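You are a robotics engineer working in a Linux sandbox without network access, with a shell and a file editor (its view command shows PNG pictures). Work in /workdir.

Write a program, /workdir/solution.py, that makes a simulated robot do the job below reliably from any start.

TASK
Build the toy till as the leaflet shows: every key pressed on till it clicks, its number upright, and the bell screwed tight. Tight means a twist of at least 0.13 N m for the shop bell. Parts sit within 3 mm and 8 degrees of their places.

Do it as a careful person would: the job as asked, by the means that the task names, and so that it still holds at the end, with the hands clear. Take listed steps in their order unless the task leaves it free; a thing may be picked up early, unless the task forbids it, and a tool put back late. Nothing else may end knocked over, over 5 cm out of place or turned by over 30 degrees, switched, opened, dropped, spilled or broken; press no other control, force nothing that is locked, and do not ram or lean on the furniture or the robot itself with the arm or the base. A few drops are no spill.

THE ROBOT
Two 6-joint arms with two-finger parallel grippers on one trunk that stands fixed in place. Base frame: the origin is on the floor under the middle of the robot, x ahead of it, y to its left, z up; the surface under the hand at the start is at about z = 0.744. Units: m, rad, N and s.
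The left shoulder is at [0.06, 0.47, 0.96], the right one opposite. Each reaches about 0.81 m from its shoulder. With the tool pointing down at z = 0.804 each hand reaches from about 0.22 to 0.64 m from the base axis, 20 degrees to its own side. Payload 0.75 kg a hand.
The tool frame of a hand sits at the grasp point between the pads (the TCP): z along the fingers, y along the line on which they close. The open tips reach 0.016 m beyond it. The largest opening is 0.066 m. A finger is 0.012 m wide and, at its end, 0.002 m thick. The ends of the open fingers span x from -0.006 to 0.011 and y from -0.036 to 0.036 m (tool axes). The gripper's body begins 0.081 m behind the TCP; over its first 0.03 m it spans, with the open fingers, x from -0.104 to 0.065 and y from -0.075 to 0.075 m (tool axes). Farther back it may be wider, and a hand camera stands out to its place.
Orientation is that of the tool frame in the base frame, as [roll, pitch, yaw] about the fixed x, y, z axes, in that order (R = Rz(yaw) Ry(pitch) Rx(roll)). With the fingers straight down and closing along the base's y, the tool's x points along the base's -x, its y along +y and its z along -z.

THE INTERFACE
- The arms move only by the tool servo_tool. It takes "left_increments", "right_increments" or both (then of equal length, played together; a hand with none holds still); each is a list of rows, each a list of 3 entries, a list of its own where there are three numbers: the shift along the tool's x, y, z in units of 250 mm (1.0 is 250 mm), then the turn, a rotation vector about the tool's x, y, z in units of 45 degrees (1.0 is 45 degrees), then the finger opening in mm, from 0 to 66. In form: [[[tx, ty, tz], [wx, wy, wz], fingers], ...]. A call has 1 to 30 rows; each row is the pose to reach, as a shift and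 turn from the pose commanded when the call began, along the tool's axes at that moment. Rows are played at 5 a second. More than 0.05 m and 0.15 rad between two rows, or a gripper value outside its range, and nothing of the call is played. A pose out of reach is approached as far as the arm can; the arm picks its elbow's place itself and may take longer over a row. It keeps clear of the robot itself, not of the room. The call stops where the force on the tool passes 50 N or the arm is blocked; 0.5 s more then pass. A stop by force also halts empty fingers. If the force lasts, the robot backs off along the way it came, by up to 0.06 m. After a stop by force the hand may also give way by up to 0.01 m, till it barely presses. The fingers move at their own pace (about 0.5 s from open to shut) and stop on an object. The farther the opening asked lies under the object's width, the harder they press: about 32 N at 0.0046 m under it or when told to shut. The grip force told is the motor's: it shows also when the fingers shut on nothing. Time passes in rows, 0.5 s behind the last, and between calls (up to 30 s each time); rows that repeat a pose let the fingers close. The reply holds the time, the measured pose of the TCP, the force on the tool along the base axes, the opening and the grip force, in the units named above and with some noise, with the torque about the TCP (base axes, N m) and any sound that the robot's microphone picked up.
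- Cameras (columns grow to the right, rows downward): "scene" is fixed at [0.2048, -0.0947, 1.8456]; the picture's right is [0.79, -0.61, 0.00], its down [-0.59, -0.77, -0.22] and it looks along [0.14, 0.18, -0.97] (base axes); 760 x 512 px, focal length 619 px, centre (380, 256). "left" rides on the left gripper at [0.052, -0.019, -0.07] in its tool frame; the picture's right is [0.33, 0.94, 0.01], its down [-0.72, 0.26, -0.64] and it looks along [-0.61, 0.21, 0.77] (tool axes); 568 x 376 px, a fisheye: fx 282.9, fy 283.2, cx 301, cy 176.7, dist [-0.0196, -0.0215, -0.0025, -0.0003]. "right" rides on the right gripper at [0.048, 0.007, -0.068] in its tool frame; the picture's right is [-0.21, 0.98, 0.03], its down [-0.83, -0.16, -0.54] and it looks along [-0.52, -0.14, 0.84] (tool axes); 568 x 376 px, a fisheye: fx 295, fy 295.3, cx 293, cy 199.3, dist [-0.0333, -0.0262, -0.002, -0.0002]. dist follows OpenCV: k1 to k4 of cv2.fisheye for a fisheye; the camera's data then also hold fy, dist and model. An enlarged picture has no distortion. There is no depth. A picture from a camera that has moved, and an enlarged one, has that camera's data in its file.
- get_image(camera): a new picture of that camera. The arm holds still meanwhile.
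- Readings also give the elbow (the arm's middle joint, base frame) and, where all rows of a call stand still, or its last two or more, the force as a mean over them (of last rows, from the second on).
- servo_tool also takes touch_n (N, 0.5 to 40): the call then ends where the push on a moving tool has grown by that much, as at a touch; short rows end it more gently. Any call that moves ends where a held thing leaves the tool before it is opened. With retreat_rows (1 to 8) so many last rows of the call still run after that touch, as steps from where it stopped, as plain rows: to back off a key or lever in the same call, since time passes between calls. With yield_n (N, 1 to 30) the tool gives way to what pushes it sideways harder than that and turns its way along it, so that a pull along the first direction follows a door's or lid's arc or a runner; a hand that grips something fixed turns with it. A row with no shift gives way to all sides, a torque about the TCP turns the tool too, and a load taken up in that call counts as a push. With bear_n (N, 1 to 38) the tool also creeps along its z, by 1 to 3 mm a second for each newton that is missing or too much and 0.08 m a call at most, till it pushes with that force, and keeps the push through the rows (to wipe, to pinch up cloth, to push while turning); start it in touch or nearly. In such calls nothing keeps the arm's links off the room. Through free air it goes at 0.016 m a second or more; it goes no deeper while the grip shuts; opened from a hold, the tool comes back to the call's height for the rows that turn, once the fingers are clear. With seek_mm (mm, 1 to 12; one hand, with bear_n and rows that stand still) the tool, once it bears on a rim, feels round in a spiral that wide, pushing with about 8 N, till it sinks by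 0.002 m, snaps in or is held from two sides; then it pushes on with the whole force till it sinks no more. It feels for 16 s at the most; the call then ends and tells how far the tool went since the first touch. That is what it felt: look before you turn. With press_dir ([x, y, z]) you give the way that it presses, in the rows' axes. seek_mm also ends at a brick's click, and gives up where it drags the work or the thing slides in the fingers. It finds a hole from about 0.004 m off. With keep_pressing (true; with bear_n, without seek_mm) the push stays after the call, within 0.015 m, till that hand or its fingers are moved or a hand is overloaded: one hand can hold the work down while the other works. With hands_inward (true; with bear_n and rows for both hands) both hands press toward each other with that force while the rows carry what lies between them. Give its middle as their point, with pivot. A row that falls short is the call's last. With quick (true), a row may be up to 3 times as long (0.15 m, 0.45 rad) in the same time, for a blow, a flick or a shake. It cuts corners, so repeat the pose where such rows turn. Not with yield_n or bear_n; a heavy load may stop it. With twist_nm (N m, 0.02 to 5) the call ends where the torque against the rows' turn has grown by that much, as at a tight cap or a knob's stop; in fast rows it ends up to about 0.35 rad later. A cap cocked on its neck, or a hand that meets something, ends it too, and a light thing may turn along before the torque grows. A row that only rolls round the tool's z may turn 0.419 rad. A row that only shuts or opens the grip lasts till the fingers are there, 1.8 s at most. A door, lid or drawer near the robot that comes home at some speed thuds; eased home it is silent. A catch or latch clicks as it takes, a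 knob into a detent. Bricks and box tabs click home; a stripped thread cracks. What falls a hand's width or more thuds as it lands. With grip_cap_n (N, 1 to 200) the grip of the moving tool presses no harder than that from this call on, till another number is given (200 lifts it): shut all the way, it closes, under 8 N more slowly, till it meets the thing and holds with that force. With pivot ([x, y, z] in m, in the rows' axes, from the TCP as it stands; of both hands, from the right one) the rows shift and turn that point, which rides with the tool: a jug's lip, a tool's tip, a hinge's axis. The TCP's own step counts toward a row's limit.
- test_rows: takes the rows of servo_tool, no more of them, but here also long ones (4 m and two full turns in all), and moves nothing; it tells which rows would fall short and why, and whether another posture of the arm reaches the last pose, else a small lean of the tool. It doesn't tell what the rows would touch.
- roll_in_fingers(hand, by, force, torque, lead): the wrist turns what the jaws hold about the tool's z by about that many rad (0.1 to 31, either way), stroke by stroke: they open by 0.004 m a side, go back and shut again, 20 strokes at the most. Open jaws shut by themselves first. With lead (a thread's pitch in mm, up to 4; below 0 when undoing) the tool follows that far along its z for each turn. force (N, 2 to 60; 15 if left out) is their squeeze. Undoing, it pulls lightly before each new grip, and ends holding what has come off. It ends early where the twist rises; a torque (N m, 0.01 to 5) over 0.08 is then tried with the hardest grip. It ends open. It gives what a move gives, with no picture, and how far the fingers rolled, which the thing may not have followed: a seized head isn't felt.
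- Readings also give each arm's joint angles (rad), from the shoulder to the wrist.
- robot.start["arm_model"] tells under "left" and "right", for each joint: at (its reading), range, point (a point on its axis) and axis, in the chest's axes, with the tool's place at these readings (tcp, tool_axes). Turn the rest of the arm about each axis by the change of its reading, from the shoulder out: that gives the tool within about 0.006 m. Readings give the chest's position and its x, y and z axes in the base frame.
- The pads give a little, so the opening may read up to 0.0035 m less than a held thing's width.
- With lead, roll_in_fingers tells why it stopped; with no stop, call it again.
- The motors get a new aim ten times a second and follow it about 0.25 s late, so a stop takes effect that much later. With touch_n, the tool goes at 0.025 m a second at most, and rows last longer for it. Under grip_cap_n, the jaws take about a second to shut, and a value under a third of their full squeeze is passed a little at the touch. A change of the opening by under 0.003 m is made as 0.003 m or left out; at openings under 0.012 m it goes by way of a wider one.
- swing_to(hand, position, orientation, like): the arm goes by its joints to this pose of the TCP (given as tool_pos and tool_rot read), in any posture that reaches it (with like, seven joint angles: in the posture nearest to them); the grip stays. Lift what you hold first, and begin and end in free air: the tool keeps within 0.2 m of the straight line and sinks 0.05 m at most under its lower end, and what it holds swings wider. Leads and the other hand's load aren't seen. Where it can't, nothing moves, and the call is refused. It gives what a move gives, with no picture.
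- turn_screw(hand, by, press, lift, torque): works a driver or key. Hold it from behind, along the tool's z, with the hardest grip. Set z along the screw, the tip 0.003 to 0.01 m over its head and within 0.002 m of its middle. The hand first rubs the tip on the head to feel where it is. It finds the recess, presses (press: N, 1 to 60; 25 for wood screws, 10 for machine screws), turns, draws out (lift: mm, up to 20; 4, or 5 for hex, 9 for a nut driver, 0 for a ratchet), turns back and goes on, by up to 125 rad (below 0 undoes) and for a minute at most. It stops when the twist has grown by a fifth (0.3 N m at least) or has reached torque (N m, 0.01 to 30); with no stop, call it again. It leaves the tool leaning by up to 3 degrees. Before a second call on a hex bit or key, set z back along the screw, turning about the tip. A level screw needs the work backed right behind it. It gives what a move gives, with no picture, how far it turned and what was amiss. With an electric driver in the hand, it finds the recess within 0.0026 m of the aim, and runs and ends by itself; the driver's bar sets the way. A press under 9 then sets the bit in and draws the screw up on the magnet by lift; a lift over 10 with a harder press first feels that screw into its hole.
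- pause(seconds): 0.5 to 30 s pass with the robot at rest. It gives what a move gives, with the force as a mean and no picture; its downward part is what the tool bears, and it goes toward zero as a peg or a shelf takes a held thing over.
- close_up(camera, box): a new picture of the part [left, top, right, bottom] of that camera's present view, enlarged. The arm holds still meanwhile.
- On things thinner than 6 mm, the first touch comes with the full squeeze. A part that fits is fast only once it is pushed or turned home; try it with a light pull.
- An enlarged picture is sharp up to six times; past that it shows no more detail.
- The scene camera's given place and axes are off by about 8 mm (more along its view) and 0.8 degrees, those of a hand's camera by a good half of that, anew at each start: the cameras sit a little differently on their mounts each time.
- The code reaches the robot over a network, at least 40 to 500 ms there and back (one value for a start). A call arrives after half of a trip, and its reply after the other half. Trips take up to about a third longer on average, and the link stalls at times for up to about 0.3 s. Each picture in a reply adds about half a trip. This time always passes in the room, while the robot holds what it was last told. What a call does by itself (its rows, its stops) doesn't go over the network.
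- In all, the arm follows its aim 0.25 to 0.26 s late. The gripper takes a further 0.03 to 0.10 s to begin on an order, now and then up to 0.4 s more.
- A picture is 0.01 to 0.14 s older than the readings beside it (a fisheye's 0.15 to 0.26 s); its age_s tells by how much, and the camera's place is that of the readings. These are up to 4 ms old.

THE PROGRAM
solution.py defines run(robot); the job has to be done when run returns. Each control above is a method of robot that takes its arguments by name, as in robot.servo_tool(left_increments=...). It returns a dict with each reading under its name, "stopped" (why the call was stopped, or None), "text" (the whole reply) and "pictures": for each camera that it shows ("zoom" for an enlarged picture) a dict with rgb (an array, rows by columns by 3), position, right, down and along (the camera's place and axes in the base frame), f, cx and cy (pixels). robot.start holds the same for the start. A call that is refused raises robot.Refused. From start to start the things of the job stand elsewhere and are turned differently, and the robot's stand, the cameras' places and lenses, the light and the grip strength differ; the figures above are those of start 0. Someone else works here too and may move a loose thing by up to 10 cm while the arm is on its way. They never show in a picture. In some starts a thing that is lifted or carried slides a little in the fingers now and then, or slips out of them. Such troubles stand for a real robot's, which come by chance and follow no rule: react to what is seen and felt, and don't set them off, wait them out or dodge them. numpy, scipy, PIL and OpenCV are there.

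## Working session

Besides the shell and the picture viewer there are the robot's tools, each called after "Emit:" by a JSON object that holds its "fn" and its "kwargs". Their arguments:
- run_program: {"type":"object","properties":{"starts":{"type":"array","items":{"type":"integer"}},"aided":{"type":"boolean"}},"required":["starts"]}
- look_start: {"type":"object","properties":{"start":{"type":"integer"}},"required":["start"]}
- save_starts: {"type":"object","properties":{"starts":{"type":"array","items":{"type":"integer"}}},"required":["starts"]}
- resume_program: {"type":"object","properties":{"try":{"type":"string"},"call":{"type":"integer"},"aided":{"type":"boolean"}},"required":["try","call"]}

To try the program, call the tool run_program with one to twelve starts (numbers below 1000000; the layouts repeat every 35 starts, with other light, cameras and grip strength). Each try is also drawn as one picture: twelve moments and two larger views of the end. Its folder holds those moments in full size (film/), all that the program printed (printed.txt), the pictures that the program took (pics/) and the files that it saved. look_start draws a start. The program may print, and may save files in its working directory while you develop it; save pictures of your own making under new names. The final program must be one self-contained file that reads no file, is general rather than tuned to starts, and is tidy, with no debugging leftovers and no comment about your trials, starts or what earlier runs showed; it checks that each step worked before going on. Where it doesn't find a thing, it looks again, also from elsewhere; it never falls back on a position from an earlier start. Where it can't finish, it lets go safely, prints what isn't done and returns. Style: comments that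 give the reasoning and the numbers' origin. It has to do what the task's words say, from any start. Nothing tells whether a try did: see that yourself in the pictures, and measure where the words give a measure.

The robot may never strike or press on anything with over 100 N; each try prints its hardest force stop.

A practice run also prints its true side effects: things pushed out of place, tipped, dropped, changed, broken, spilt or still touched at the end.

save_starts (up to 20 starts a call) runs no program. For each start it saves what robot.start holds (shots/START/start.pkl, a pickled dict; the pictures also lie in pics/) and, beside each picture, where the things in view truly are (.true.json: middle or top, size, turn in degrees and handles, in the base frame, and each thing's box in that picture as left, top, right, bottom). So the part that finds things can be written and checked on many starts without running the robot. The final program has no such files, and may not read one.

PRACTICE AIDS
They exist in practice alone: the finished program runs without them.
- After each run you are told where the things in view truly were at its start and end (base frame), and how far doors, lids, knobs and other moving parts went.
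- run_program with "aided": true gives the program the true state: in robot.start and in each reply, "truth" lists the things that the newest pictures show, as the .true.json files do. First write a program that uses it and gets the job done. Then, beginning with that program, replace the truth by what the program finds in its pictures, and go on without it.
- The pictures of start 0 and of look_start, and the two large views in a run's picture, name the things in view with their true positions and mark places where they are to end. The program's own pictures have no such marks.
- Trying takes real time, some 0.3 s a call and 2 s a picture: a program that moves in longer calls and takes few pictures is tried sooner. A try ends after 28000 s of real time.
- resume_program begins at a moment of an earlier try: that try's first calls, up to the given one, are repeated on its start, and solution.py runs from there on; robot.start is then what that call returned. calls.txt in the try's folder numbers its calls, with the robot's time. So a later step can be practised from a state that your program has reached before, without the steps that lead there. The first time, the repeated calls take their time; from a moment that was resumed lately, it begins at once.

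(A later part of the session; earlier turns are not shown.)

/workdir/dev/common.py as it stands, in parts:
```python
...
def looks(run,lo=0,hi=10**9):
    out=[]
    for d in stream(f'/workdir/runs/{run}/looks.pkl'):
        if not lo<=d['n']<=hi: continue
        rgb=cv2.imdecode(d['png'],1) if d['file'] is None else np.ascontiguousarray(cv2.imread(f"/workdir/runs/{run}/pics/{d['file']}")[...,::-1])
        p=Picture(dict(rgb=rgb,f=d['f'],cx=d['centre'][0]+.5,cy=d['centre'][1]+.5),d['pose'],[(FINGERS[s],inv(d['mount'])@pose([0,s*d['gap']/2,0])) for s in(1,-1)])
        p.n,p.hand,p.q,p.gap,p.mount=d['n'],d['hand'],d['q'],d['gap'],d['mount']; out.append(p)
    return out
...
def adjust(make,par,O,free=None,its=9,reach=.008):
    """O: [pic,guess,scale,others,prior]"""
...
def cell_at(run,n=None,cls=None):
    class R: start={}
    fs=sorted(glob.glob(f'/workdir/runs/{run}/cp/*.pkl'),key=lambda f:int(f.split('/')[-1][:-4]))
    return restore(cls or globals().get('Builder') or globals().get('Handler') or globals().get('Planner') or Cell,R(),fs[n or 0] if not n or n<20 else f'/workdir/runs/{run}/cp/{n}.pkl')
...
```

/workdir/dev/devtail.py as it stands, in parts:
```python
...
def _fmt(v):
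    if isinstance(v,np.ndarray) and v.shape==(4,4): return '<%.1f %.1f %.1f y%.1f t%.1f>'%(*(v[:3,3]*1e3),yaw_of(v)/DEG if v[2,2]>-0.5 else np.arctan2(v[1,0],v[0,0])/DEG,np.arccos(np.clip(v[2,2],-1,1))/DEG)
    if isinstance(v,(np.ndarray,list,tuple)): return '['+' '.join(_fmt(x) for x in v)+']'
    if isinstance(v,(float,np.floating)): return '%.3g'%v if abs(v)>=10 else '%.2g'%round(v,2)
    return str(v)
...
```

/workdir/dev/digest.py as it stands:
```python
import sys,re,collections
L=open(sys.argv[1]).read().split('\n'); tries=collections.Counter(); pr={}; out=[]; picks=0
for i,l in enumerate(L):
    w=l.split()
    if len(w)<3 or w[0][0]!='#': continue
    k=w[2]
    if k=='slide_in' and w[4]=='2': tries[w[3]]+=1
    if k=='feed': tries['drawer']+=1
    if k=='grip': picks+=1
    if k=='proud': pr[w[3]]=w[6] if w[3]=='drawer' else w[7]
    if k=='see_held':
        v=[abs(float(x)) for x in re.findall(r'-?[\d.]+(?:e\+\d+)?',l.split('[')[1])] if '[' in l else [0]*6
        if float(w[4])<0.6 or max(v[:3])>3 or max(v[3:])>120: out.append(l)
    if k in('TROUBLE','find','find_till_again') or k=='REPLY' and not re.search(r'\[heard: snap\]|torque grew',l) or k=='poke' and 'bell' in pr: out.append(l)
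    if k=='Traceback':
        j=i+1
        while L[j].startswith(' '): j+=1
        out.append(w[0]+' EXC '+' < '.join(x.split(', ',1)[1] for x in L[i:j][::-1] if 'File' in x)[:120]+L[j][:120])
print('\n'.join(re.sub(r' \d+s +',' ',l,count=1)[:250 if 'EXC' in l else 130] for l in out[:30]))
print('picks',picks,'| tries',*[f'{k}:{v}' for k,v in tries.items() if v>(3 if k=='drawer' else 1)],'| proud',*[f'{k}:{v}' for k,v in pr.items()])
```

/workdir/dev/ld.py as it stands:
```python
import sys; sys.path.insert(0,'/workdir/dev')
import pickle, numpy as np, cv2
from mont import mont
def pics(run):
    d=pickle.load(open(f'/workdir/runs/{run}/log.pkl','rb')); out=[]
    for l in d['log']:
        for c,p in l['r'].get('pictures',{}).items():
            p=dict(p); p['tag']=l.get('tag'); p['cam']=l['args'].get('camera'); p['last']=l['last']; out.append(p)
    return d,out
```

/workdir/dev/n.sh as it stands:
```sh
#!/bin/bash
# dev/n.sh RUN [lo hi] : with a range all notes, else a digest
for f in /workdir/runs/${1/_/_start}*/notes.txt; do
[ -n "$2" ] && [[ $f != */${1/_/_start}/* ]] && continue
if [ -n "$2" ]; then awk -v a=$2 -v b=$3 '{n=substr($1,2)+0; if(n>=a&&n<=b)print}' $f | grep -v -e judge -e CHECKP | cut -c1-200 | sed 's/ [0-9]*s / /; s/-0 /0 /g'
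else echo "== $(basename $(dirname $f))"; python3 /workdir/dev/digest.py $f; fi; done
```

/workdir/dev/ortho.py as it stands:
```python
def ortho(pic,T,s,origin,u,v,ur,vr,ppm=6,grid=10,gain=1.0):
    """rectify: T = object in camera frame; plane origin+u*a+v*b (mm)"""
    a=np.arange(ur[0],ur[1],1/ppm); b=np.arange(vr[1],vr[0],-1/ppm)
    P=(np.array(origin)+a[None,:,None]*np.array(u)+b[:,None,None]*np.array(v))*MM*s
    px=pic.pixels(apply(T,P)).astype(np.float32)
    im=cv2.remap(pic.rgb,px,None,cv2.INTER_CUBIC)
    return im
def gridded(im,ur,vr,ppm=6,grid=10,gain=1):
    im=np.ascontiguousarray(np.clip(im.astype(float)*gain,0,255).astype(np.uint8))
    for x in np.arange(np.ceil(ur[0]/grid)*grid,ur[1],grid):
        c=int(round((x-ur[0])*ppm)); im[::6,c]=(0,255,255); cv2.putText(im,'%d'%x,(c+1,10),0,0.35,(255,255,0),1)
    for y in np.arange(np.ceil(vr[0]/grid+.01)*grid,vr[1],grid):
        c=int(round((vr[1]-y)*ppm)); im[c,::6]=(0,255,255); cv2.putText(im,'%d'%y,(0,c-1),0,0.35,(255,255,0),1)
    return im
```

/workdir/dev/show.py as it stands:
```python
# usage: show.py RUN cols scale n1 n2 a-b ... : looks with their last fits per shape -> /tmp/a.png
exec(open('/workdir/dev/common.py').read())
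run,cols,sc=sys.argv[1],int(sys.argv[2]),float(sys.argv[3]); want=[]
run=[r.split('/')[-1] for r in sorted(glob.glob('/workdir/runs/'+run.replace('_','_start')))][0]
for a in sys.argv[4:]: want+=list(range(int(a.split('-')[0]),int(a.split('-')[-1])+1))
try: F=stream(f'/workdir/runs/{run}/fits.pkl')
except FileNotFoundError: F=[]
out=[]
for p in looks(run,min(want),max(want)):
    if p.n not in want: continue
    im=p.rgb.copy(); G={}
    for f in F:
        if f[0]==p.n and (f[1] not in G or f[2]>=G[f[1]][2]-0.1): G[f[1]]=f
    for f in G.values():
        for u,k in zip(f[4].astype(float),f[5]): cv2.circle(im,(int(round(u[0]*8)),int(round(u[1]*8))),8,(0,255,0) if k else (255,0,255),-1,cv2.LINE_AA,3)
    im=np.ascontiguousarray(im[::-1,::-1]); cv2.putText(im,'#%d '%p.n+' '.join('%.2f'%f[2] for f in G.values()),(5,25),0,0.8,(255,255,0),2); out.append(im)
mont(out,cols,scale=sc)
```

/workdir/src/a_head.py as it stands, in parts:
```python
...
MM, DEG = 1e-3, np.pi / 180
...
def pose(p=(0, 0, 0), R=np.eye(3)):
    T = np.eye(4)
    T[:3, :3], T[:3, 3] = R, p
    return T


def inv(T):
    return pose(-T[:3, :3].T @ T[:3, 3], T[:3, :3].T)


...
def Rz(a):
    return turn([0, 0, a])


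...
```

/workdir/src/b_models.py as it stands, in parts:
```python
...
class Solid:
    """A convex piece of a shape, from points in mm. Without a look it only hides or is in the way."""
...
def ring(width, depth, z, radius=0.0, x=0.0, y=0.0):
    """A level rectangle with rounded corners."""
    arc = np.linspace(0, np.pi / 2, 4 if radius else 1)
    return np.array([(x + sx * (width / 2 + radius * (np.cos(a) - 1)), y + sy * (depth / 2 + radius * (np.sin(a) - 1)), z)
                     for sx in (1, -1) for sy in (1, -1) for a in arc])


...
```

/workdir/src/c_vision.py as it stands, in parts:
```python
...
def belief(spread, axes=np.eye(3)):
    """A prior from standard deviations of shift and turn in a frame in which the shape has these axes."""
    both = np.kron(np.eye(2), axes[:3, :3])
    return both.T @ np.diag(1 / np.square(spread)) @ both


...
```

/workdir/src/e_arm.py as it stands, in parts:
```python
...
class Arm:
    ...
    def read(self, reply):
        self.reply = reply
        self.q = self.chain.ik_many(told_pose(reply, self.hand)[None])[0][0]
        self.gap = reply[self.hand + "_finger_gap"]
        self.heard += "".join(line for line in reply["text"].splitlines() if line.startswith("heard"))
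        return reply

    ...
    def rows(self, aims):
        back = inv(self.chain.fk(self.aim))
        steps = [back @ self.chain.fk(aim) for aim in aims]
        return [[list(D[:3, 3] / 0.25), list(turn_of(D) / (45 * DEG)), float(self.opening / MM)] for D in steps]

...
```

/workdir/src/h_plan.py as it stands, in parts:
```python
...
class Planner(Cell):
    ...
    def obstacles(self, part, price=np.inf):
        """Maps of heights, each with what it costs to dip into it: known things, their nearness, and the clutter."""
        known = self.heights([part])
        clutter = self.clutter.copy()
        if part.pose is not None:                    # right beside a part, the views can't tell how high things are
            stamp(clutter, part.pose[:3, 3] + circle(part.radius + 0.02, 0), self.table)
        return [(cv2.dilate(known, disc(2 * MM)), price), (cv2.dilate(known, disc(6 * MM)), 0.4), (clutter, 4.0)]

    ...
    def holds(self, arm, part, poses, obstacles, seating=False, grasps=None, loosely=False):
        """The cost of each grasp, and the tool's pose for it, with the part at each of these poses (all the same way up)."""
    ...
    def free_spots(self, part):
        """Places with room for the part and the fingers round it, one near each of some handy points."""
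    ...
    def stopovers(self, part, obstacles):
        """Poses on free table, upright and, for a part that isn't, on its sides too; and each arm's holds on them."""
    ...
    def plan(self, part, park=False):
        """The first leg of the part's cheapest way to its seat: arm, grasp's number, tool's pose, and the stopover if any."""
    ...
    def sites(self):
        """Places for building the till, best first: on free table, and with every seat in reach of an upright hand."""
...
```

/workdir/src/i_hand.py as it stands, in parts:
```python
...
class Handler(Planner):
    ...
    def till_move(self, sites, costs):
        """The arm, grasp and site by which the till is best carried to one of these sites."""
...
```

View /tmp/a.png

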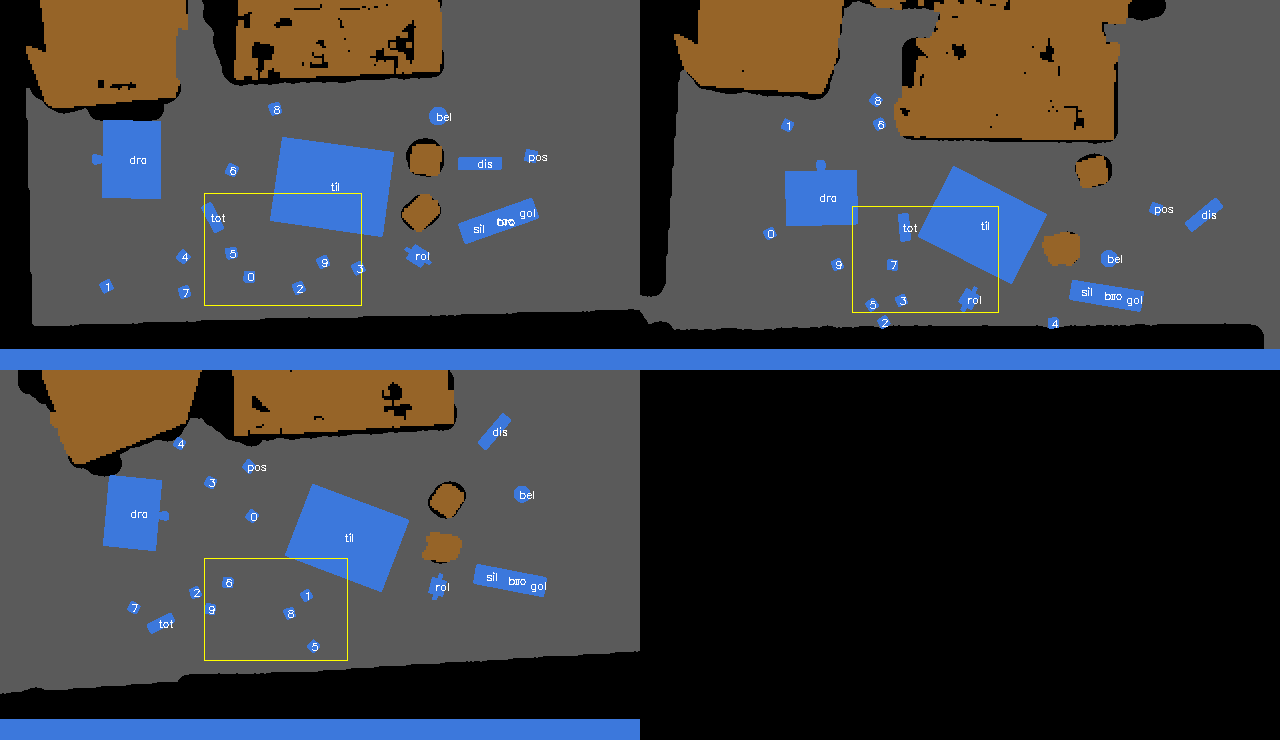

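```bash
cd /workdir && cat > /tmp/t.py <<'E'
exec(open('/workdir/dev/common.py').read())
for s,n in ((10,'total'),(50,'5')):
    c=cell_at(f'025_start{s}')
    c.site=c.till_move(*c.sites())[3]
    p=c.parts[n]; ob=c.obstacles(p)
    print(s,_fmt(p.pose),len(p.grasps))
    for a in c.arms.values():
        print(a.hand,'pick',c.holds(a,p,p.pose[None],ob)[0].min(),'loose',c.holds(a,p,p.pose[None],ob,loosely=True)[0].min(),'noobs',c.holds(a,p,p.pose[None],[])[0].min(),'onward',c.holds(a,p,(c.site@p.place)[None],[])[0].min())
    print(c.free_spots(p)*1e3)
    P,C=c.stopovers(p,ob); print(len(P),C.shape,C.min((1,2)))
    try: print(c.plan(p,True))
    except Exception as e: print(e)
E
OMP_NUM_THREADS=1 python3 /tmp/t.py; grep -v judge runs/025_start50/notes.txt | grep -B3 -m1 TROUBLE
```

```text
10 <444.0 213.3 744.9 y117.9 t0.4> 96
left pick inf loose inf noobs 0.04145530672114183 onward 0.1385407751260623
right pick inf loose inf noobs inf onward 0.15945054715988807
[[ 308. -148.]
 [ 324. -324.]
 [ 324.  348.]
 [ 372.  364.]
 [ 396.  356.]
 [ 420. -508.]
 [ 420.  500.]]
84 (2, 84, 96) [0. 0.]
no hand can take the key total from where it lies
50 <326.7 11.9 738.5 y-133.6 t0.5> 192
left pick 0.12738401101546443 loose 0.12738401101546443 noobs 0.12738401101546443 onward 0.2636116214868559
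right pick 0.17650765765972187 loose 0.17650765765972187 noobs 0.17650765765972187 onward 0.7603299637251337
[[ 308.  372.]
 [ 316.  284.]
 [ 348. -132.]
 [ 348. -116.]
 [ 356. -324.]
 [ 380. -156.]
 [ 420. -508.]
 [ 420.  500.]]
96 (2, 96, 192) [0. 0.]
(<__main__.Arm object at 0x7fbfad180f50>, np.float64(0.01965316999756535), array([[-0.7,  0.7, -0. ,  0.3],
       [ 0.7,  0.7, -0. ,  0. ],
       [-0. , -0. , -1. ,  0.8],
       [ 0. ,  0. ,  0. ,  1. ]]), array([[-0.9,  0.5,  0. ,  0.4],
       [-0.5, -0.9,  0. ,  0.5],
       [ 0. ,  0. ,  1. ,  0.7],
       [ 0. ,  0. ,  0. ,  1. ]]))
#223 241s plan 5 left 0.24 3.3 <323.4 8.4 751.0 y46.4 t173.0> <316.0 284.0 740.2 y-30.0 t0.0>
#226 245s see_again 5 0.73 [2.5 1 -6.8 -3 -19.4 -24.4]
#226 245s plan 5 left inf inf <0.0 0.0 0.0 y0.0 t90.0> None
#226 245s TROUBLE no hand can take the key 5 from where it lies
```

```bash
cd /workdir && grep -n -e "see_again 6" -e "find 6" -e "judge 6" runs/025_start44/notes.txt | sed -n 1,14p | cut -c1-160; grep -e "see_again roll" -e "find roll" -e "judge roll" -e "plan roll" runs/025_start40/notes.txt | tail -8| cut -c1-160; grep -m3 -B3 TROUBLE runs/025_start57/notes.txt | cut -c1-160
```

```text
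12:#63 69s judge 6 <528.7 438.9 754.2 y26.6 t0.2> 0.7 1 0.8 1.2
28:#76 77s judge 6 <531.0 439.7 754.3 y27.0 t0.0> 0.78 1 0.85 1.2
58:#99 89s judge 6 <415.9 191.3 754.0 y45.1 t0.0> 0.95 1 0.71 1.2
124:#175 167s judge 6 <417.1 191.1 753.3 y135.6 t0.3> 0.91 1 0.73 1.3
125:#175 167s see_again 6 0.86 [-0.98 -0.64 -0.78 -5.7 -1.3 8.9]
130:#188 184s judge 6 <325.3 268.4 753.6 y150.1 t0.1> 0.77 1 0.75 1.4
131:#188 184s see_again 6 0.73 [-0.91 -0.94 -0.91 -1.4 -0.18 1.8]
433:#725 980s judge 6 <324.9 267.5 753.6 y150.4 t0.5> 0.89 1 0.08 0.82
434:#725 980s see_again 6 0 [-0.12 0.97 -0.03 -1.6 7.9 4.6]
435:#729 984s judge 6 <325.8 269.0 753.7 y60.2 t0.8> 1 1 0.74 1.2
437:#729 984s find 6 0.95 <325.8 269.0 753.7 y150.2 t0.8>
439:#732 988s judge 6 <324.8 267.6 753.8 y150.9 t1.2> 0.89 1 0.08 0.91
440:#732 988s see_again 6 0 [0.15 1.8 0.17 -1.7 7.4 12.1]
441:#736 992s judge 6 <325.4 268.7 753.8 y60.1 t0.7> 1 1 0.74 1.2
#1161 1799s see_again roll 0 [-0.58 -0.18 -1.6 -0.14 -3.8 0.12]
#1164 1803s judge roll <721.3 -317.7 763.7 y156.7 t0.3> 1 1 0.96 0.74
#1164 1803s find roll 1 <721.3 -317.7 763.7 y156.7 t0.3>
#1164 1803s plan roll right 1.8 5.5 <718.3 -316.4 773.4 y156.7 t142.8> None
#1166 1807s judge roll <721.5 -317.8 762.5 y156.8 t0.4> 0.96 1 0.89 0.96
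#1166 1807s see_again roll 0 [-0.32 0.03 -1.2 0.15 -2.8 0.98]
#1169 1810s judge roll <721.2 -317.7 764.3 y156.7 t0.3> 1 1 0.96 0.72
#1169 1810s find roll 1 <721.2 -317.7 764.3 y156.7 t0.3>
#398 475s see_held drawer 0.76 2 [0.51 -0.24 -0.49 -0.12 4.2 0.57]
#398 475s CHECKPOINT held drawer
#401 480s see_till 0 [0 0 0 0 0 -0]
#401 480s TROUBLE the till is not seen where it was
--
#420 507s see_held drawer 0.71 2 [-0.59 -0.23 -0.43 -1.4 -5.1 1.7]
#420 507s CHECKPOINT held drawer
#423 512s see_till 0 [0 0 -0 -0 -0 -0]
#423 512s TROUBLE the till is not seen where it was
--
#443 539s see_held drawer 0.7 2 [-0.65 -0.22 -0.07 1.1 -3.8 1.6]
#443 539s CHECKPOINT held drawer
#446 544s see_till 0 [-0 0 0 0 -0 -0]
#446 544s TROUBLE the till is not seen where it was
```

```bash
cd /workdir && export OMP_NUM_THREADS=1; python3 dev/show.py 025_44 2 0.6 725 729 && cp /tmp/a.png /tmp/1.png; python3 dev/show.py 025_40 1 0.6 1166 && cp /tmp/a.png /tmp/2.png; python3 dev/show.py 025_50 1 0.6 226 && cp /tmp/a.png /tmp/3.png;  python3 dev/show.py 025_57 2 0.6 398 401 && cp /tmp/a.png /tmp/4.png
cat > dev/cat.py <<'E'
import sys,cv2,numpy as np
ims=[cv2.imread(f'/tmp/{a}.png') for a in sys.argv[2:]]; W=int(sys.argv[1]); rows=[[]]
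for im in ims:
    if sum(i.shape[1] for i in rows[-1])+im.shape[1]>W and rows[-1]: rows.append([])
    rows[-1].append(im)
out=[]
for r in rows:
    h=max(i.shape[0] for i in r); r=np.hstack([np.pad(i,((0,h-i.shape[0]),(0,0),(0,0))) for i in r]); out.append(r)
w=max(r.shape[1] for r in out); cv2.imwrite('/tmp/a.png',np.vstack([np.pad(r,((0,0),(0,w-r.shape[1]),(0,0))) for r in out]))
E
python3 dev/cat.py 1400 1 2 3 4
```

```text
(no output)
```

View /tmp/a.png

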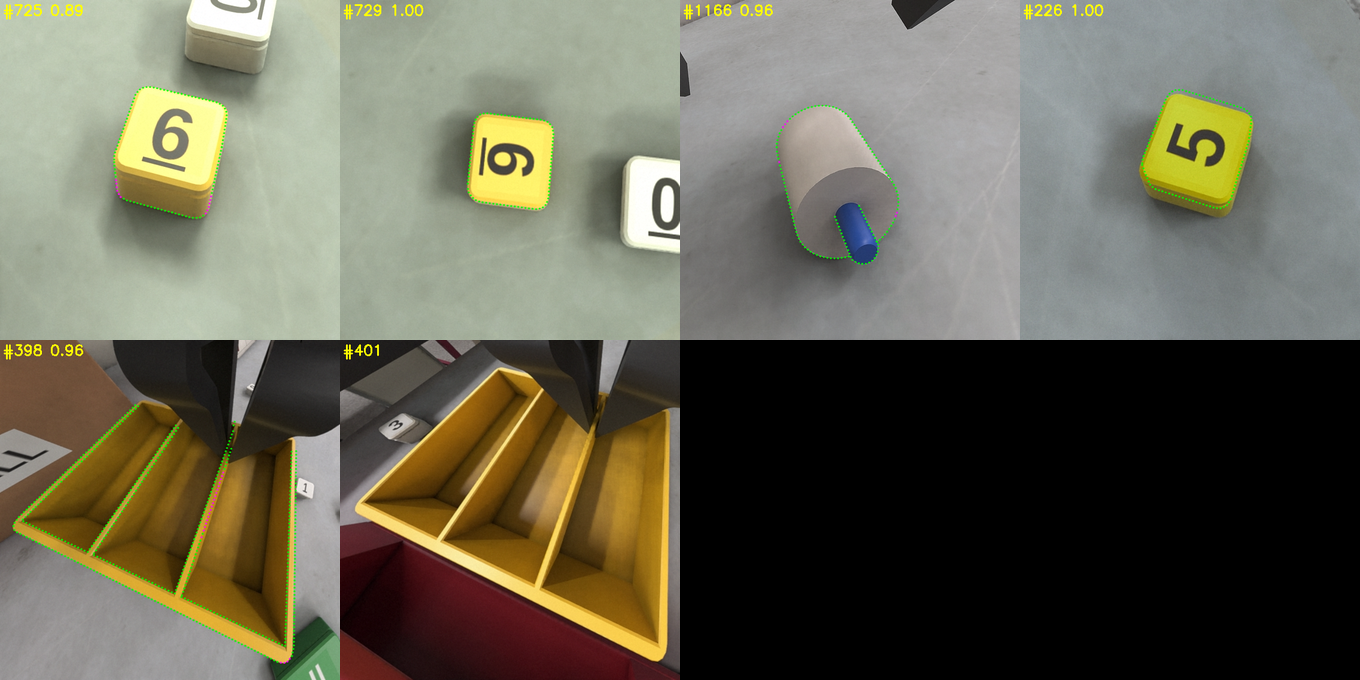

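```bash
cd /workdir && grep CHECKP runs/025_start44/notes.txt | sed 's/ [0-9]*s CHECKPOINT//' | tr '\n' ';'; echo; grep -v judge runs/025_start44/notes.txt | awk '/before 7/{p=1} /before 8/{p=0} p' | grep -v steer | sed 's/ [0-9]*s / /' | cut -c1-110 | head -75; grep -h tighten runs/025_start4[04]/notes.txt
```

```text
#156 surveyed;#254 parked;#271 before drawer;#280 held drawer;#311 before bell;#319 held bell;#446 before 7;#457 held 7;#530 held 7;#603 held 7;#618 before 8;#626 held 8;#639 before 9;#648 held 9;#666 before 4;#674 held 4;#691 before 5;#699 held 5;#721 before 6;
#446 CHECKPOINT before 7
#446 plan 7 left 0.27 3.2 <382.5 316.6 764.3 y139.5 t157.6> None
#452 see_again 7 0.96 [0.38 -0.33 -2.5 -10.4 -4 -2.6]
#455 grip 7 20.4 21.2 32.9
#457 see_held 7 0.96 20.4 [1.6 0.69 -1.1 -19.5 -99.8 -5.3]
#457 CHECKPOINT held 7
#460 see_till 0.98 [-0.01 1.2 0.03 13.4 -4.7 2.1]
#461 see_held 7 0.97 20.4 [0.31 -0.53 -0.75 -23.9 9.7 -10.7]
#463 see_till 1 [0.03 -0.22 0.12 3.4 3.9 0.48]
#464 slide_in 7 2 <-1.8 4.3 9.9 y0.2 t1.2>
#466 see_till 0.99 [-0.11 0.27 -0.38 -1.6 -1.6 -1]
#467 see_held 7 0.96 20.4 [0.08 -0.11 -0.12 -5.6 -1.8 -2.8]
#469 see_till 1 [0.23 -0.07 0.43 0.9 0.45 0.78]
#470 slide_in 7 2 <-2.1 3.8 10.2 y0.2 t1.5>
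#472 see_till 0.99 [-0.23 0.44 -0.41 0.52 0.23 -0.91]
#473 see_held 7 0.96 20.4 [0.03 0 -0.06 0.07 0.8 -1.9]
#475 see_till 0.99 [-0.06 -0.27 -0.02 -0.3 1.2 -0.35]
#477 slide_in 7 2 <-2.0 3.8 10.6 y0.1 t1.4>
#479 see_till 0.99 [-0.11 0.05 -0.16 0.17 -0.71 -0.18]
#480 see_held 7 0.95 20.4 [-0.62 0.22 0.87 10.9 75.2 -5.4]
#482 see_till 0.99 [-0.14 0.06 0.34 -0.05 0.71 -0.5]
#487 slide_in 7 2 <-1.1 3.1 9.3 y-0.1 t0.9>
#489 see_till 0.99 [0.11 0.09 -0.25 -1 -0.88 -0.04]
#490 see_held 7 0.97 20.4 [0.72 -0.23 -0.83 -10 -79.1 6.1]
#492 see_till 0.99 [0.36 -0.07 -0 1.5 1.5 0.38]
#494 slide_in 7 2 <-2.1 1.3 10.3 y0.1 t0.9>
#496 see_till 0.98 [-0.44 0.27 0.12 -0.45 -0.91 -2.3]
#497 see_held 7 0.95 20.4 [-0.02 -0.01 0.01 -0.87 2.1 -1.1]
#499 see_till 0.99 [-0.08 -0.14 0.27 -0.56 0.17 0.3]
#503 slide_in 7 2 <-1.1 3.4 10.3 y-0.1 t0.9>
#505 see_till 0.98 [-0.13 0.1 -0.22 0.25 -0.47 -0.29]
#506 see_held 7 0.96 20.4 [0.03 -0.01 -0.04 -0.55 -0.54 -1]
#508 see_till 0.99 [0.19 -0.04 0.01 0.73 1.4 0.28]
#509 slide_in 7 2 <-3.1 2.8 10.4 y0.2 t1.3>
#510 TROUBLE the key 7 doesn't go into its seat
#512 see_held 7 0.92 20 [-0.35 -0.08 0.09 7.8 106 -12.6]
#515 see_held 7 0.94 20 [0.43 0.07 0.17 13.7 -29.3 9.5]
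#520 find_till_again 0.95 <418.4 -5.4 747.4 y-167.2 t0.2>
#520 plan 7 left 0.26 3.3 <355.9 476.0 765.1 y180.0 t157.5> None
#522 see_again 7 0.97 [-0.24 0.85 -2.6 -10.3 -4.5 5.1]
#528 grip 7 20 21.2 33.3
#530 see_held 7 0.99 20 [1.1 0.41 -1.2 3.8 -7.4 7.1]
#530 CHECKPOINT held 7
#533 see_till 0.99 [1.7 0.09 -0.96 3.6 -5.9 -2]
#534 see_held 7 0.92 20 [-0.25 0.28 0.3 -12.3 -107 -9.3]
#536 see_till 0.99 [0.39 -0.14 -0.04 2.3 3.3 2.2]
#539 slide_in 7 2 <-2.3 2.8 9.2 y0.0 t1.1>
#541 see_till 0.99 [-0.14 -0.04 -0.24 -0.64 -1.7 -1.3]
#542 see_held 7 0.93 20 [-0.72 0.54 1.5 8.6 -7 6.8]
#544 see_till 0.99 [-0.01 0.2 0.23 0.22 0.19 0.19]
#545 slide_in 7 2 <-2.1 2.0 7.1 y0.1 t0.7>
#547 see_till 0.98 [-0.23 0.24 -0.09 -1.3 -1.5 -3.9]
#548 see_held 7 0.93 20 [-0.06 0.21 -0.02 9.3 6 3.5]
#550 see_till 0.99 [-0.03 -0.01 0.36 -0.05 0.87 0.1]
#551 slide_in 7 2 <-2.6 1.9 7.2 y0.1 t0.8>
#553 see_till 0.99 [-0.06 0.2 -0.46 1.6 0.58 -0.32]
#554 see_held 7 0.93 20 [0.06 0.05 0.02 3.5 -8.6 2.5]
#556 see_till 0.99 [0.23 -0.38 0.49 -1.2 -0.99 0.73]
#558 slide_in 7 2 <-3.1 3.2 7.5 y0.0 t1.1>
#560 see_till 0.99 [-0.2 0.21 -0.6 1.1 1.9 -0.9]
#561 see_held 7 0.93 20.4 [-1 0.08 1.5 2.4 8.7 -0.24]
#563 see_till 0.98 [0.04 0.05 0.37 1.1 0.78 -0.51]
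#568 slide_in 7 2 <-2.6 2.0 9.1 y0.2 t1.0>
#570 see_till 0.99 [-0.17 0.56 -0.16 -1.3 -1.3 -3.1]
#571 see_held 7 0.93 20.4 [-1.2 -0.19 2.4 -4.6 -16.7 -7.2]
#573 see_till 0.98 [0.72 0.4 0.36 3 -0.59 -3.4]
#575 slide_in 7 2 <-1.2 1.8 6.8 y0.3 t0.7>
#577 see_till 0.98 [-0.89 -0.53 -0.37 -4.3 -0.38 3.1]
#578 see_held 7 0.94 20.4 [0.03 -0.31 0.17 -9 -10.1 -7.2]
#580 see_till 1 [0.13 0.26 0.41 1.5 1.9 0.53]
#585 slide_in 7 2 <-2.4 1.2 6.2 y0.2 t0.6>
#586 TROUBLE the key 7 doesn't go into its seat
#588 see_held 7 0.96 20.4 [-0.2 0.05 -0.24 -1.2 27.6 2.1]
#591 see_held 7 0.98 20.4 [0.27 -0.66 -2.3 3.6 117 0.69]
#596 find_till_again 0.97 <419.3 -6.3 747.5 y-167.7 t0.3>
#418 644s tighten [0.22 0.19 0.21] 0.09
#421 648s tighten [0.23 0.24 0.2] 0.09
#424 651s tighten [0.54 0.48 0.5] 0.09
#433 580s tighten [0.21 0.23 0.21] 0.1
#436 584s tighten [0.26 0.27 0.24] 0.1
#439 587s tighten [0.34 0.29 0.28] 0.1
```

```bash
cd /workdir && export OMP_NUM_THREADS=1; dev/n.sh 025_44 596 720 | cut -c1-90 | grep -v -e see_till | head -60; dev/n.sh 025_44 460 510 | grep steer; python3 dev/show.py 025_44 3 0.8 461 463 480 534 536 606
```

```text
#596 find_till_again 0.97 <419.3 -6.3 747.5 y-167.7 t0.3>
#596 plan 7 left 0.46 3.4 <357.2 476.0 763.9 y180.0 t150.0> None
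#598 see_again 7 0.98 [-1.1 0.95 -0.39 -0.29 -7.9 6.2]
#600 steer 0 [0.83 0.86 0.42]
#601 grip 7 20 21.2 33.2
#603 see_held 7 0.97 20.4 [-1.1 0.19 1.5 -4.5 12.5 -9.8]
#608 see_held 7 1 20.4 [-0.06 -0.13 0.17 -25 -22.9 -14.2]
#610 steer 0 [0.86 -0.25 0.09]
#611 slide_in 7 2 <-0.3 1.0 1.4 y-0.1 t0.2>
#612 slide_in 7 10 <0.5 -0.9 1.0 y0.2 t0.2>
#613   REPLY servo_tool [heard: snap]
#613 slide_in 7 18 <-0.3 0.6 -0.2 y-0.1 t0.2>
#618 proud 7 1 <0.2 0.1 -0.1 y-0.3 t1.0>
#618 plan 8 left 0.55 2.8 <574.3 425.5 766.4 y75.9 t157.4> None
#621 see_again 8 0.93 [-1.4 1.8 0.16 -0.03 6.3 16.9]
#623 steer 0 [-0.54 -0.18 -0.69]
#624 grip 8 20 21.2 33.3
#626 see_held 8 0.91 20 [-0.02 0.07 -1.4 1.7 41.3 -2.4]
#630 see_held 8 0.98 20 [0.26 -0.14 -0.35 2.4 3.9 2.8]
#632 steer 0 [-0.25 0.5 -1]
#633 slide_in 8 2 <0.4 -0.6 1.5 y0.1 t0.1>
#634   REPLY servo_tool [heard: snap]
#634 slide_in 8 10 <0.2 -0.4 -0.1 y-0.0 t0.2>
#639 proud 8 0.9 <-0.1 0.2 -0.0 y1.1 t1.5>
#639 plan 9 left 0.2 1.7 <444.4 284.9 766.3 y90.7 t165.3> None
#641 see_again 9 0.81 [-0.3 1.7 -0.18 -0.81 7.5 5.8]
#645 steer 2 [1.5 -0.98 0.98]
#646 grip 9 20.4 21.2 33.3
#648 see_held 9 0.96 20.4 [-0.37 0.14 -1.4 3.3 39 4.9]
#652 see_held 9 0.97 20 [0.06 -0.12 -0.25 0.5 18.1 1.8]
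#658 steer 4 [0.01 -0.07 2]
#659 slide_in 9 2 <-0.1 0.8 1.4 y-0.1 t0.1>
#660 slide_in 9 10 <0.3 0.5 1.6 y-0.1 t0.0>
#661   REPLY servo_tool [heard: snap]
#661 slide_in 9 18 <0.7 -0.9 -0.2 y-0.1 t0.2>
#666 proud 9 0.87 <-0.1 0.2 -0.2 y1.2 t1.7>
#666 plan 4 left 0.2 2.1 <530.9 439.6 767.5 y-153.0 t165.0> None
#669 see_again 4 0.96 [0.47 -1.2 -0.62 -0.51 5.8 1.1]
#671 steer 0 [0.01 -0.31 -0.02]
#672 grip 4 20.4 21.2 32.8
#674 see_held 4 0.99 20 [0.07 0.18 -1.4 5.8 31.6 -11.6]
#678 see_held 4 0.99 20.4 [0.58 -0.12 2.3 2.1 14 5.6]
#684 steer 4 [0.74 -0.58 -0.31]
#685 slide_in 4 2 <-0.2 0.7 1.8 y-0.2 t0.2>
#686   REPLY servo_tool [heard: snap]
#686 slide_in 4 10 <-0.3 0.2 0.9 y0.1 t0.2>
#691 proud 4 0.7 <0.0 0.1 0.1 y0.9 t0.9>
#691 plan 5 left 0.28 2 <420.4 484.9 767.3 y-89.2 t164.8> None
#694 see_again 5 0.78 [-1.2 -0.13 -0.31 -0.35 2 4.5]
#696 steer 0 [-0.83 0.96 -0.01]
#697 grip 5 20.4 21.2 32.9
#699 see_held 5 0.84 20.4 [-0.43 0.16 -0.92 7.7 34.6 7.8]
#703 see_held 5 0.95 20.4 [0.33 -0.14 -0.72 2.9 8.7 -1.7]
#708 steer 3 [0.4 -0.19 0.35]
#709 slide_in 5 2 <-0.5 0.5 1.6 y-0.0 t0.2>
#710   REPLY servo_tool [heard: snap]
#710 slide_in 5 10 <-0.2 0.3 0.7 y0.1 t0.2>
#715 proud 5 0.7 <0.1 0.1 0.1 y1.1 t1.1>
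#718 proud 5 0.52 <0.2 0.2 -0.1 y0.5 t0.1>
#463 steer 0 [-0.2 0.43 -0.68]
#469 steer 0 [-0.68 0.27 0.83]
#476 steer 1 [-0.65 0.45 -1.1]
#486 steer 4 [-1.6 0.4 -0.24]
#493 steer 1 [-0.51 0.42 -0.52]
#502 steer 3 [0.23 0.24 -0.61]
#508 steer 0 [-0.01 -0.19 -0.03]
```

View /tmp/a.png

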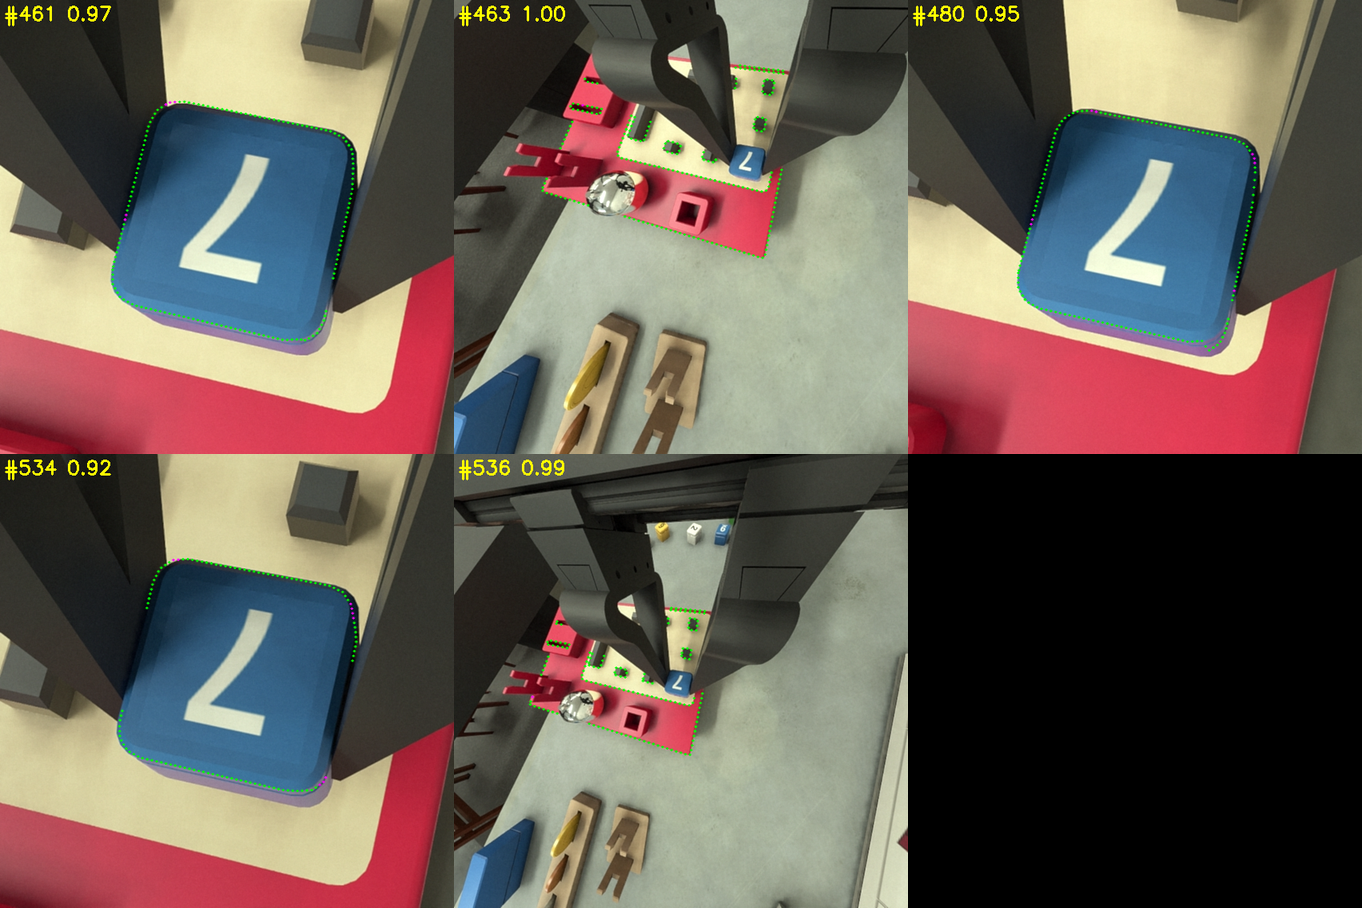

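```bash
cd /workdir && export OMP_NUM_THREADS=1; cat > /tmp/t.py <<'E'
import re,glob,numpy as np
for f in sorted(glob.glob('/workdir/runs/025_*/notes.txt')):
    L=[l.replace('<',' ').replace('>',' ').replace('[',' ').replace(']',' ').split() for l in open(f) if l[0]=='#']
    sc=float(L[0][4]); tb=float(L[0][8]); out=[]
    for i,w in enumerate(L):
        if w[2]=='see_again' and w[3] in '0123456789' and L[i-1][2]=='judge':
            j=L[i-1]; h=[x for x in L[i+1:i+5] if x[2]=='see_held']
            if h and L[i+1][2]=='steer': out.append('%s(%d,%d) %.1f/%.1f'%(w[3],float(j[4])/10,float(j[5])/10,float(j[6])-tb-7.5*sc,float(h[0][8])))
    print(f[14:25],' '.join(out))
E
python3 /tmp/t.py
```

```text
025_start10 
025_start30 5(26,17) -1.6/-0.5 2(23,15) -0.1/1.9 7(34,13) -1.1/-0.1 3(27,11) -0.1/0.8
025_start40 0(37,17) -0.7/0.5 5(32,8) -0.7/-0.2 9(30,4) -0.4/0.2 2(36,-7) -0.6/-0.5 7(31,46) -1.1/-0.8 8(45,32) -1.2/-0.5 9(31,26) -0.7/0.1 4(37,43) -1.7/-0.9 5(37,30) -1.2/-0.6 6(49,18) -0.9/0.0 1(31,30) -0.0/0.8 2(49,26) -0.4/0.3 3(54,21) -0.6/0.3 0(44,43) -0.9/-0.3
025_start44 5(31,21) -1.1/-0.6 6(41,19) -1.2/-0.4 0(33,12) -0.2/0.1 9(39,13) -1.8/-0.9 3(37,-2) -0.3/2.7 7(37,32) -3.2/-1.1 7(34,47) -2.6/-1.2 7(34,47) -0.4/1.5 8(57,42) -1.0/-1.4 9(44,28) -1.6/-1.4 4(53,43) -0.8/-1.4 5(41,48) -0.7/-0.9
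025_start50 2(43,24) -0.5/0.2 9(40,21) -0.9/-0.1 6(45,18) -1.4/0.3 8(39,6) -1.4/0.5 1(46,8) -0.8/-0.2
025_start57 1(28,19) 0.2/0.0 2(30,5) -0.0/0.1 6(32,-1) -1.2/-1.3 8(26,-3) -1.2/-0.5
```

```bash
cd /workdir && export OMP_NUM_THREADS=1; cat dev/ba.py | head -24; cat > /tmp/t.py <<'E'
exec(open('/workdir/dev/common.py').read())
for col in ('blue','yellow','grey'):
  O=[]
  for s in (40,44,30,50,57):
    run=f'025_start{s}'; c=cell_at(run)
    L=[l.replace('<',' ').replace('>',' ').split() for l in open(f'runs/{run}/notes.txt') if l[0]=='#']
    for i,w in enumerate(L):
        if w[2]=='see_again' and w[3] in '0123456789' and L[i+1][2]=='steer' and c.parts[w[3]].colour==col:
            j=L[i-1]; n=int(w[0][1:]); pic=looks(run,n,n)[0]
            p=np.array(j[4:7],float)*MM; cam=pic.pose[:3,3]; z=c.table+7.5*MM*c.scale
            T=pose(cam+(p-cam)*(z-cam[2])/(p[2]-cam[2]),Rz(float(j[7][1:])*DEG))
            O.append([pic,inv(pic.pose)@T,c.scale,pic.fingers,belief([2*MM,2*MM,0.15*MM,0.004,0.004,0.05],T)])
  def make(p): return [Solid(col,ring(p.w2-2*p.c,p.w2-2*p.c,-7.5,max(p.r-p.c,.1)),ring(p.w2,p.w2,-7.5+p.c,p.r),ring(p.w,p.w,p.m,p.r),ring(p.w,p.w,p.h-p.b,p.r),ring(p.w-2*p.b,p.w-2*p.b,p.h,max(p.r-p.b,.1)))]
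  par,F=adjust(make,dict(w=21,w2=20.9,r=3,b=1,c=0.8,h=7.5,m=3.5),O,free=['w','w2','r','b','c','h'],its=6,reach=0.002)
E
python3 /tmp/t.py
```

```text
# bundle adjustment of a parametric model over many fits
from scipy.optimize import nnls
def draw(pic,fit,solids=None,scale=1,flip=True):
    im=pic.rgb.copy()
    if fit.found is not None:
        pts,n,o,f,g=fit.found
        for u,k in zip(pic.pixels(apply(fit.T,pts)),g): cv2.circle(im,(int(round(u[0]*8)),int(round(u[1]*8))),8,(0,255,0) if k else (255,0,255),-1,cv2.LINE_AA,3)
    if flip: im=np.ascontiguousarray(im[::-1,::-1])
    cv2.putText(im,'%.2f'%fit.share,(5,25),0,0.9,(255,255,0),2)
    return im
def bundle(make,par,free,obs,sig=3.0,slack=0.25e-3):
    """obs: (pic, fit, scale). one Gauss-Newton step with poses eliminated"""
    H=np.eye(len(free))/sig**2; g=np.zeros(len(free)); rs=[]
    for pic,fit,s,*ex in obs:
        S=make(par,*ex); dS=[]
        for k in free:
            p=dict(par); p[k]+=0.01; dS.append([(a.points-b.points)/0.01 for a,b in zip(make(p,*ex),S)])
        pts,n,o,f,good=fit.found
        seen=apply(fit.T,pts); miss=np.sum((f-pic.pixels(seen))*n,1)
        fine=max(slack*pic.f/np.median(seen[:,2]),0.7)
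        w=np.exp(-0.5*(miss/(1.5*fine))**2)*good/fine**2/4
        sl=np.c_[n,-np.sum(n*seen[:,:2],1)/seen[:,2]]*pic.f/seen[:,2:]@fit.T[:3,:3]
        J=np.c_[sl,np.cross(pts,sl)]; A=np.zeros((len(pts),len(free)))
        for k in set(o):
0.82 w=20.85(0.07) w2=20.88(0.36) r=2.85(0.13) b=0.95(0.50) c=0.20(0.20) h=7.55(0.50) [100 100 100 100  86  80  98 100  96  79 100  98  99  98]
0.7 w=20.76(0.08) w2=20.87(0.38) r=2.82(0.15) b=0.81(0.50) c=0.27(0.22) h=7.69(0.50) [100  96 100  99  88  90  97  81 100 100 100]
0.49 w=21.02(0.10) w2=20.95(0.12) r=2.97(0.11) b=0.93(0.55) c=0.65(0.53) h=7.57(0.55) [100 100 100 100 100 100 100 100  97 100 100 100 100  95]
```

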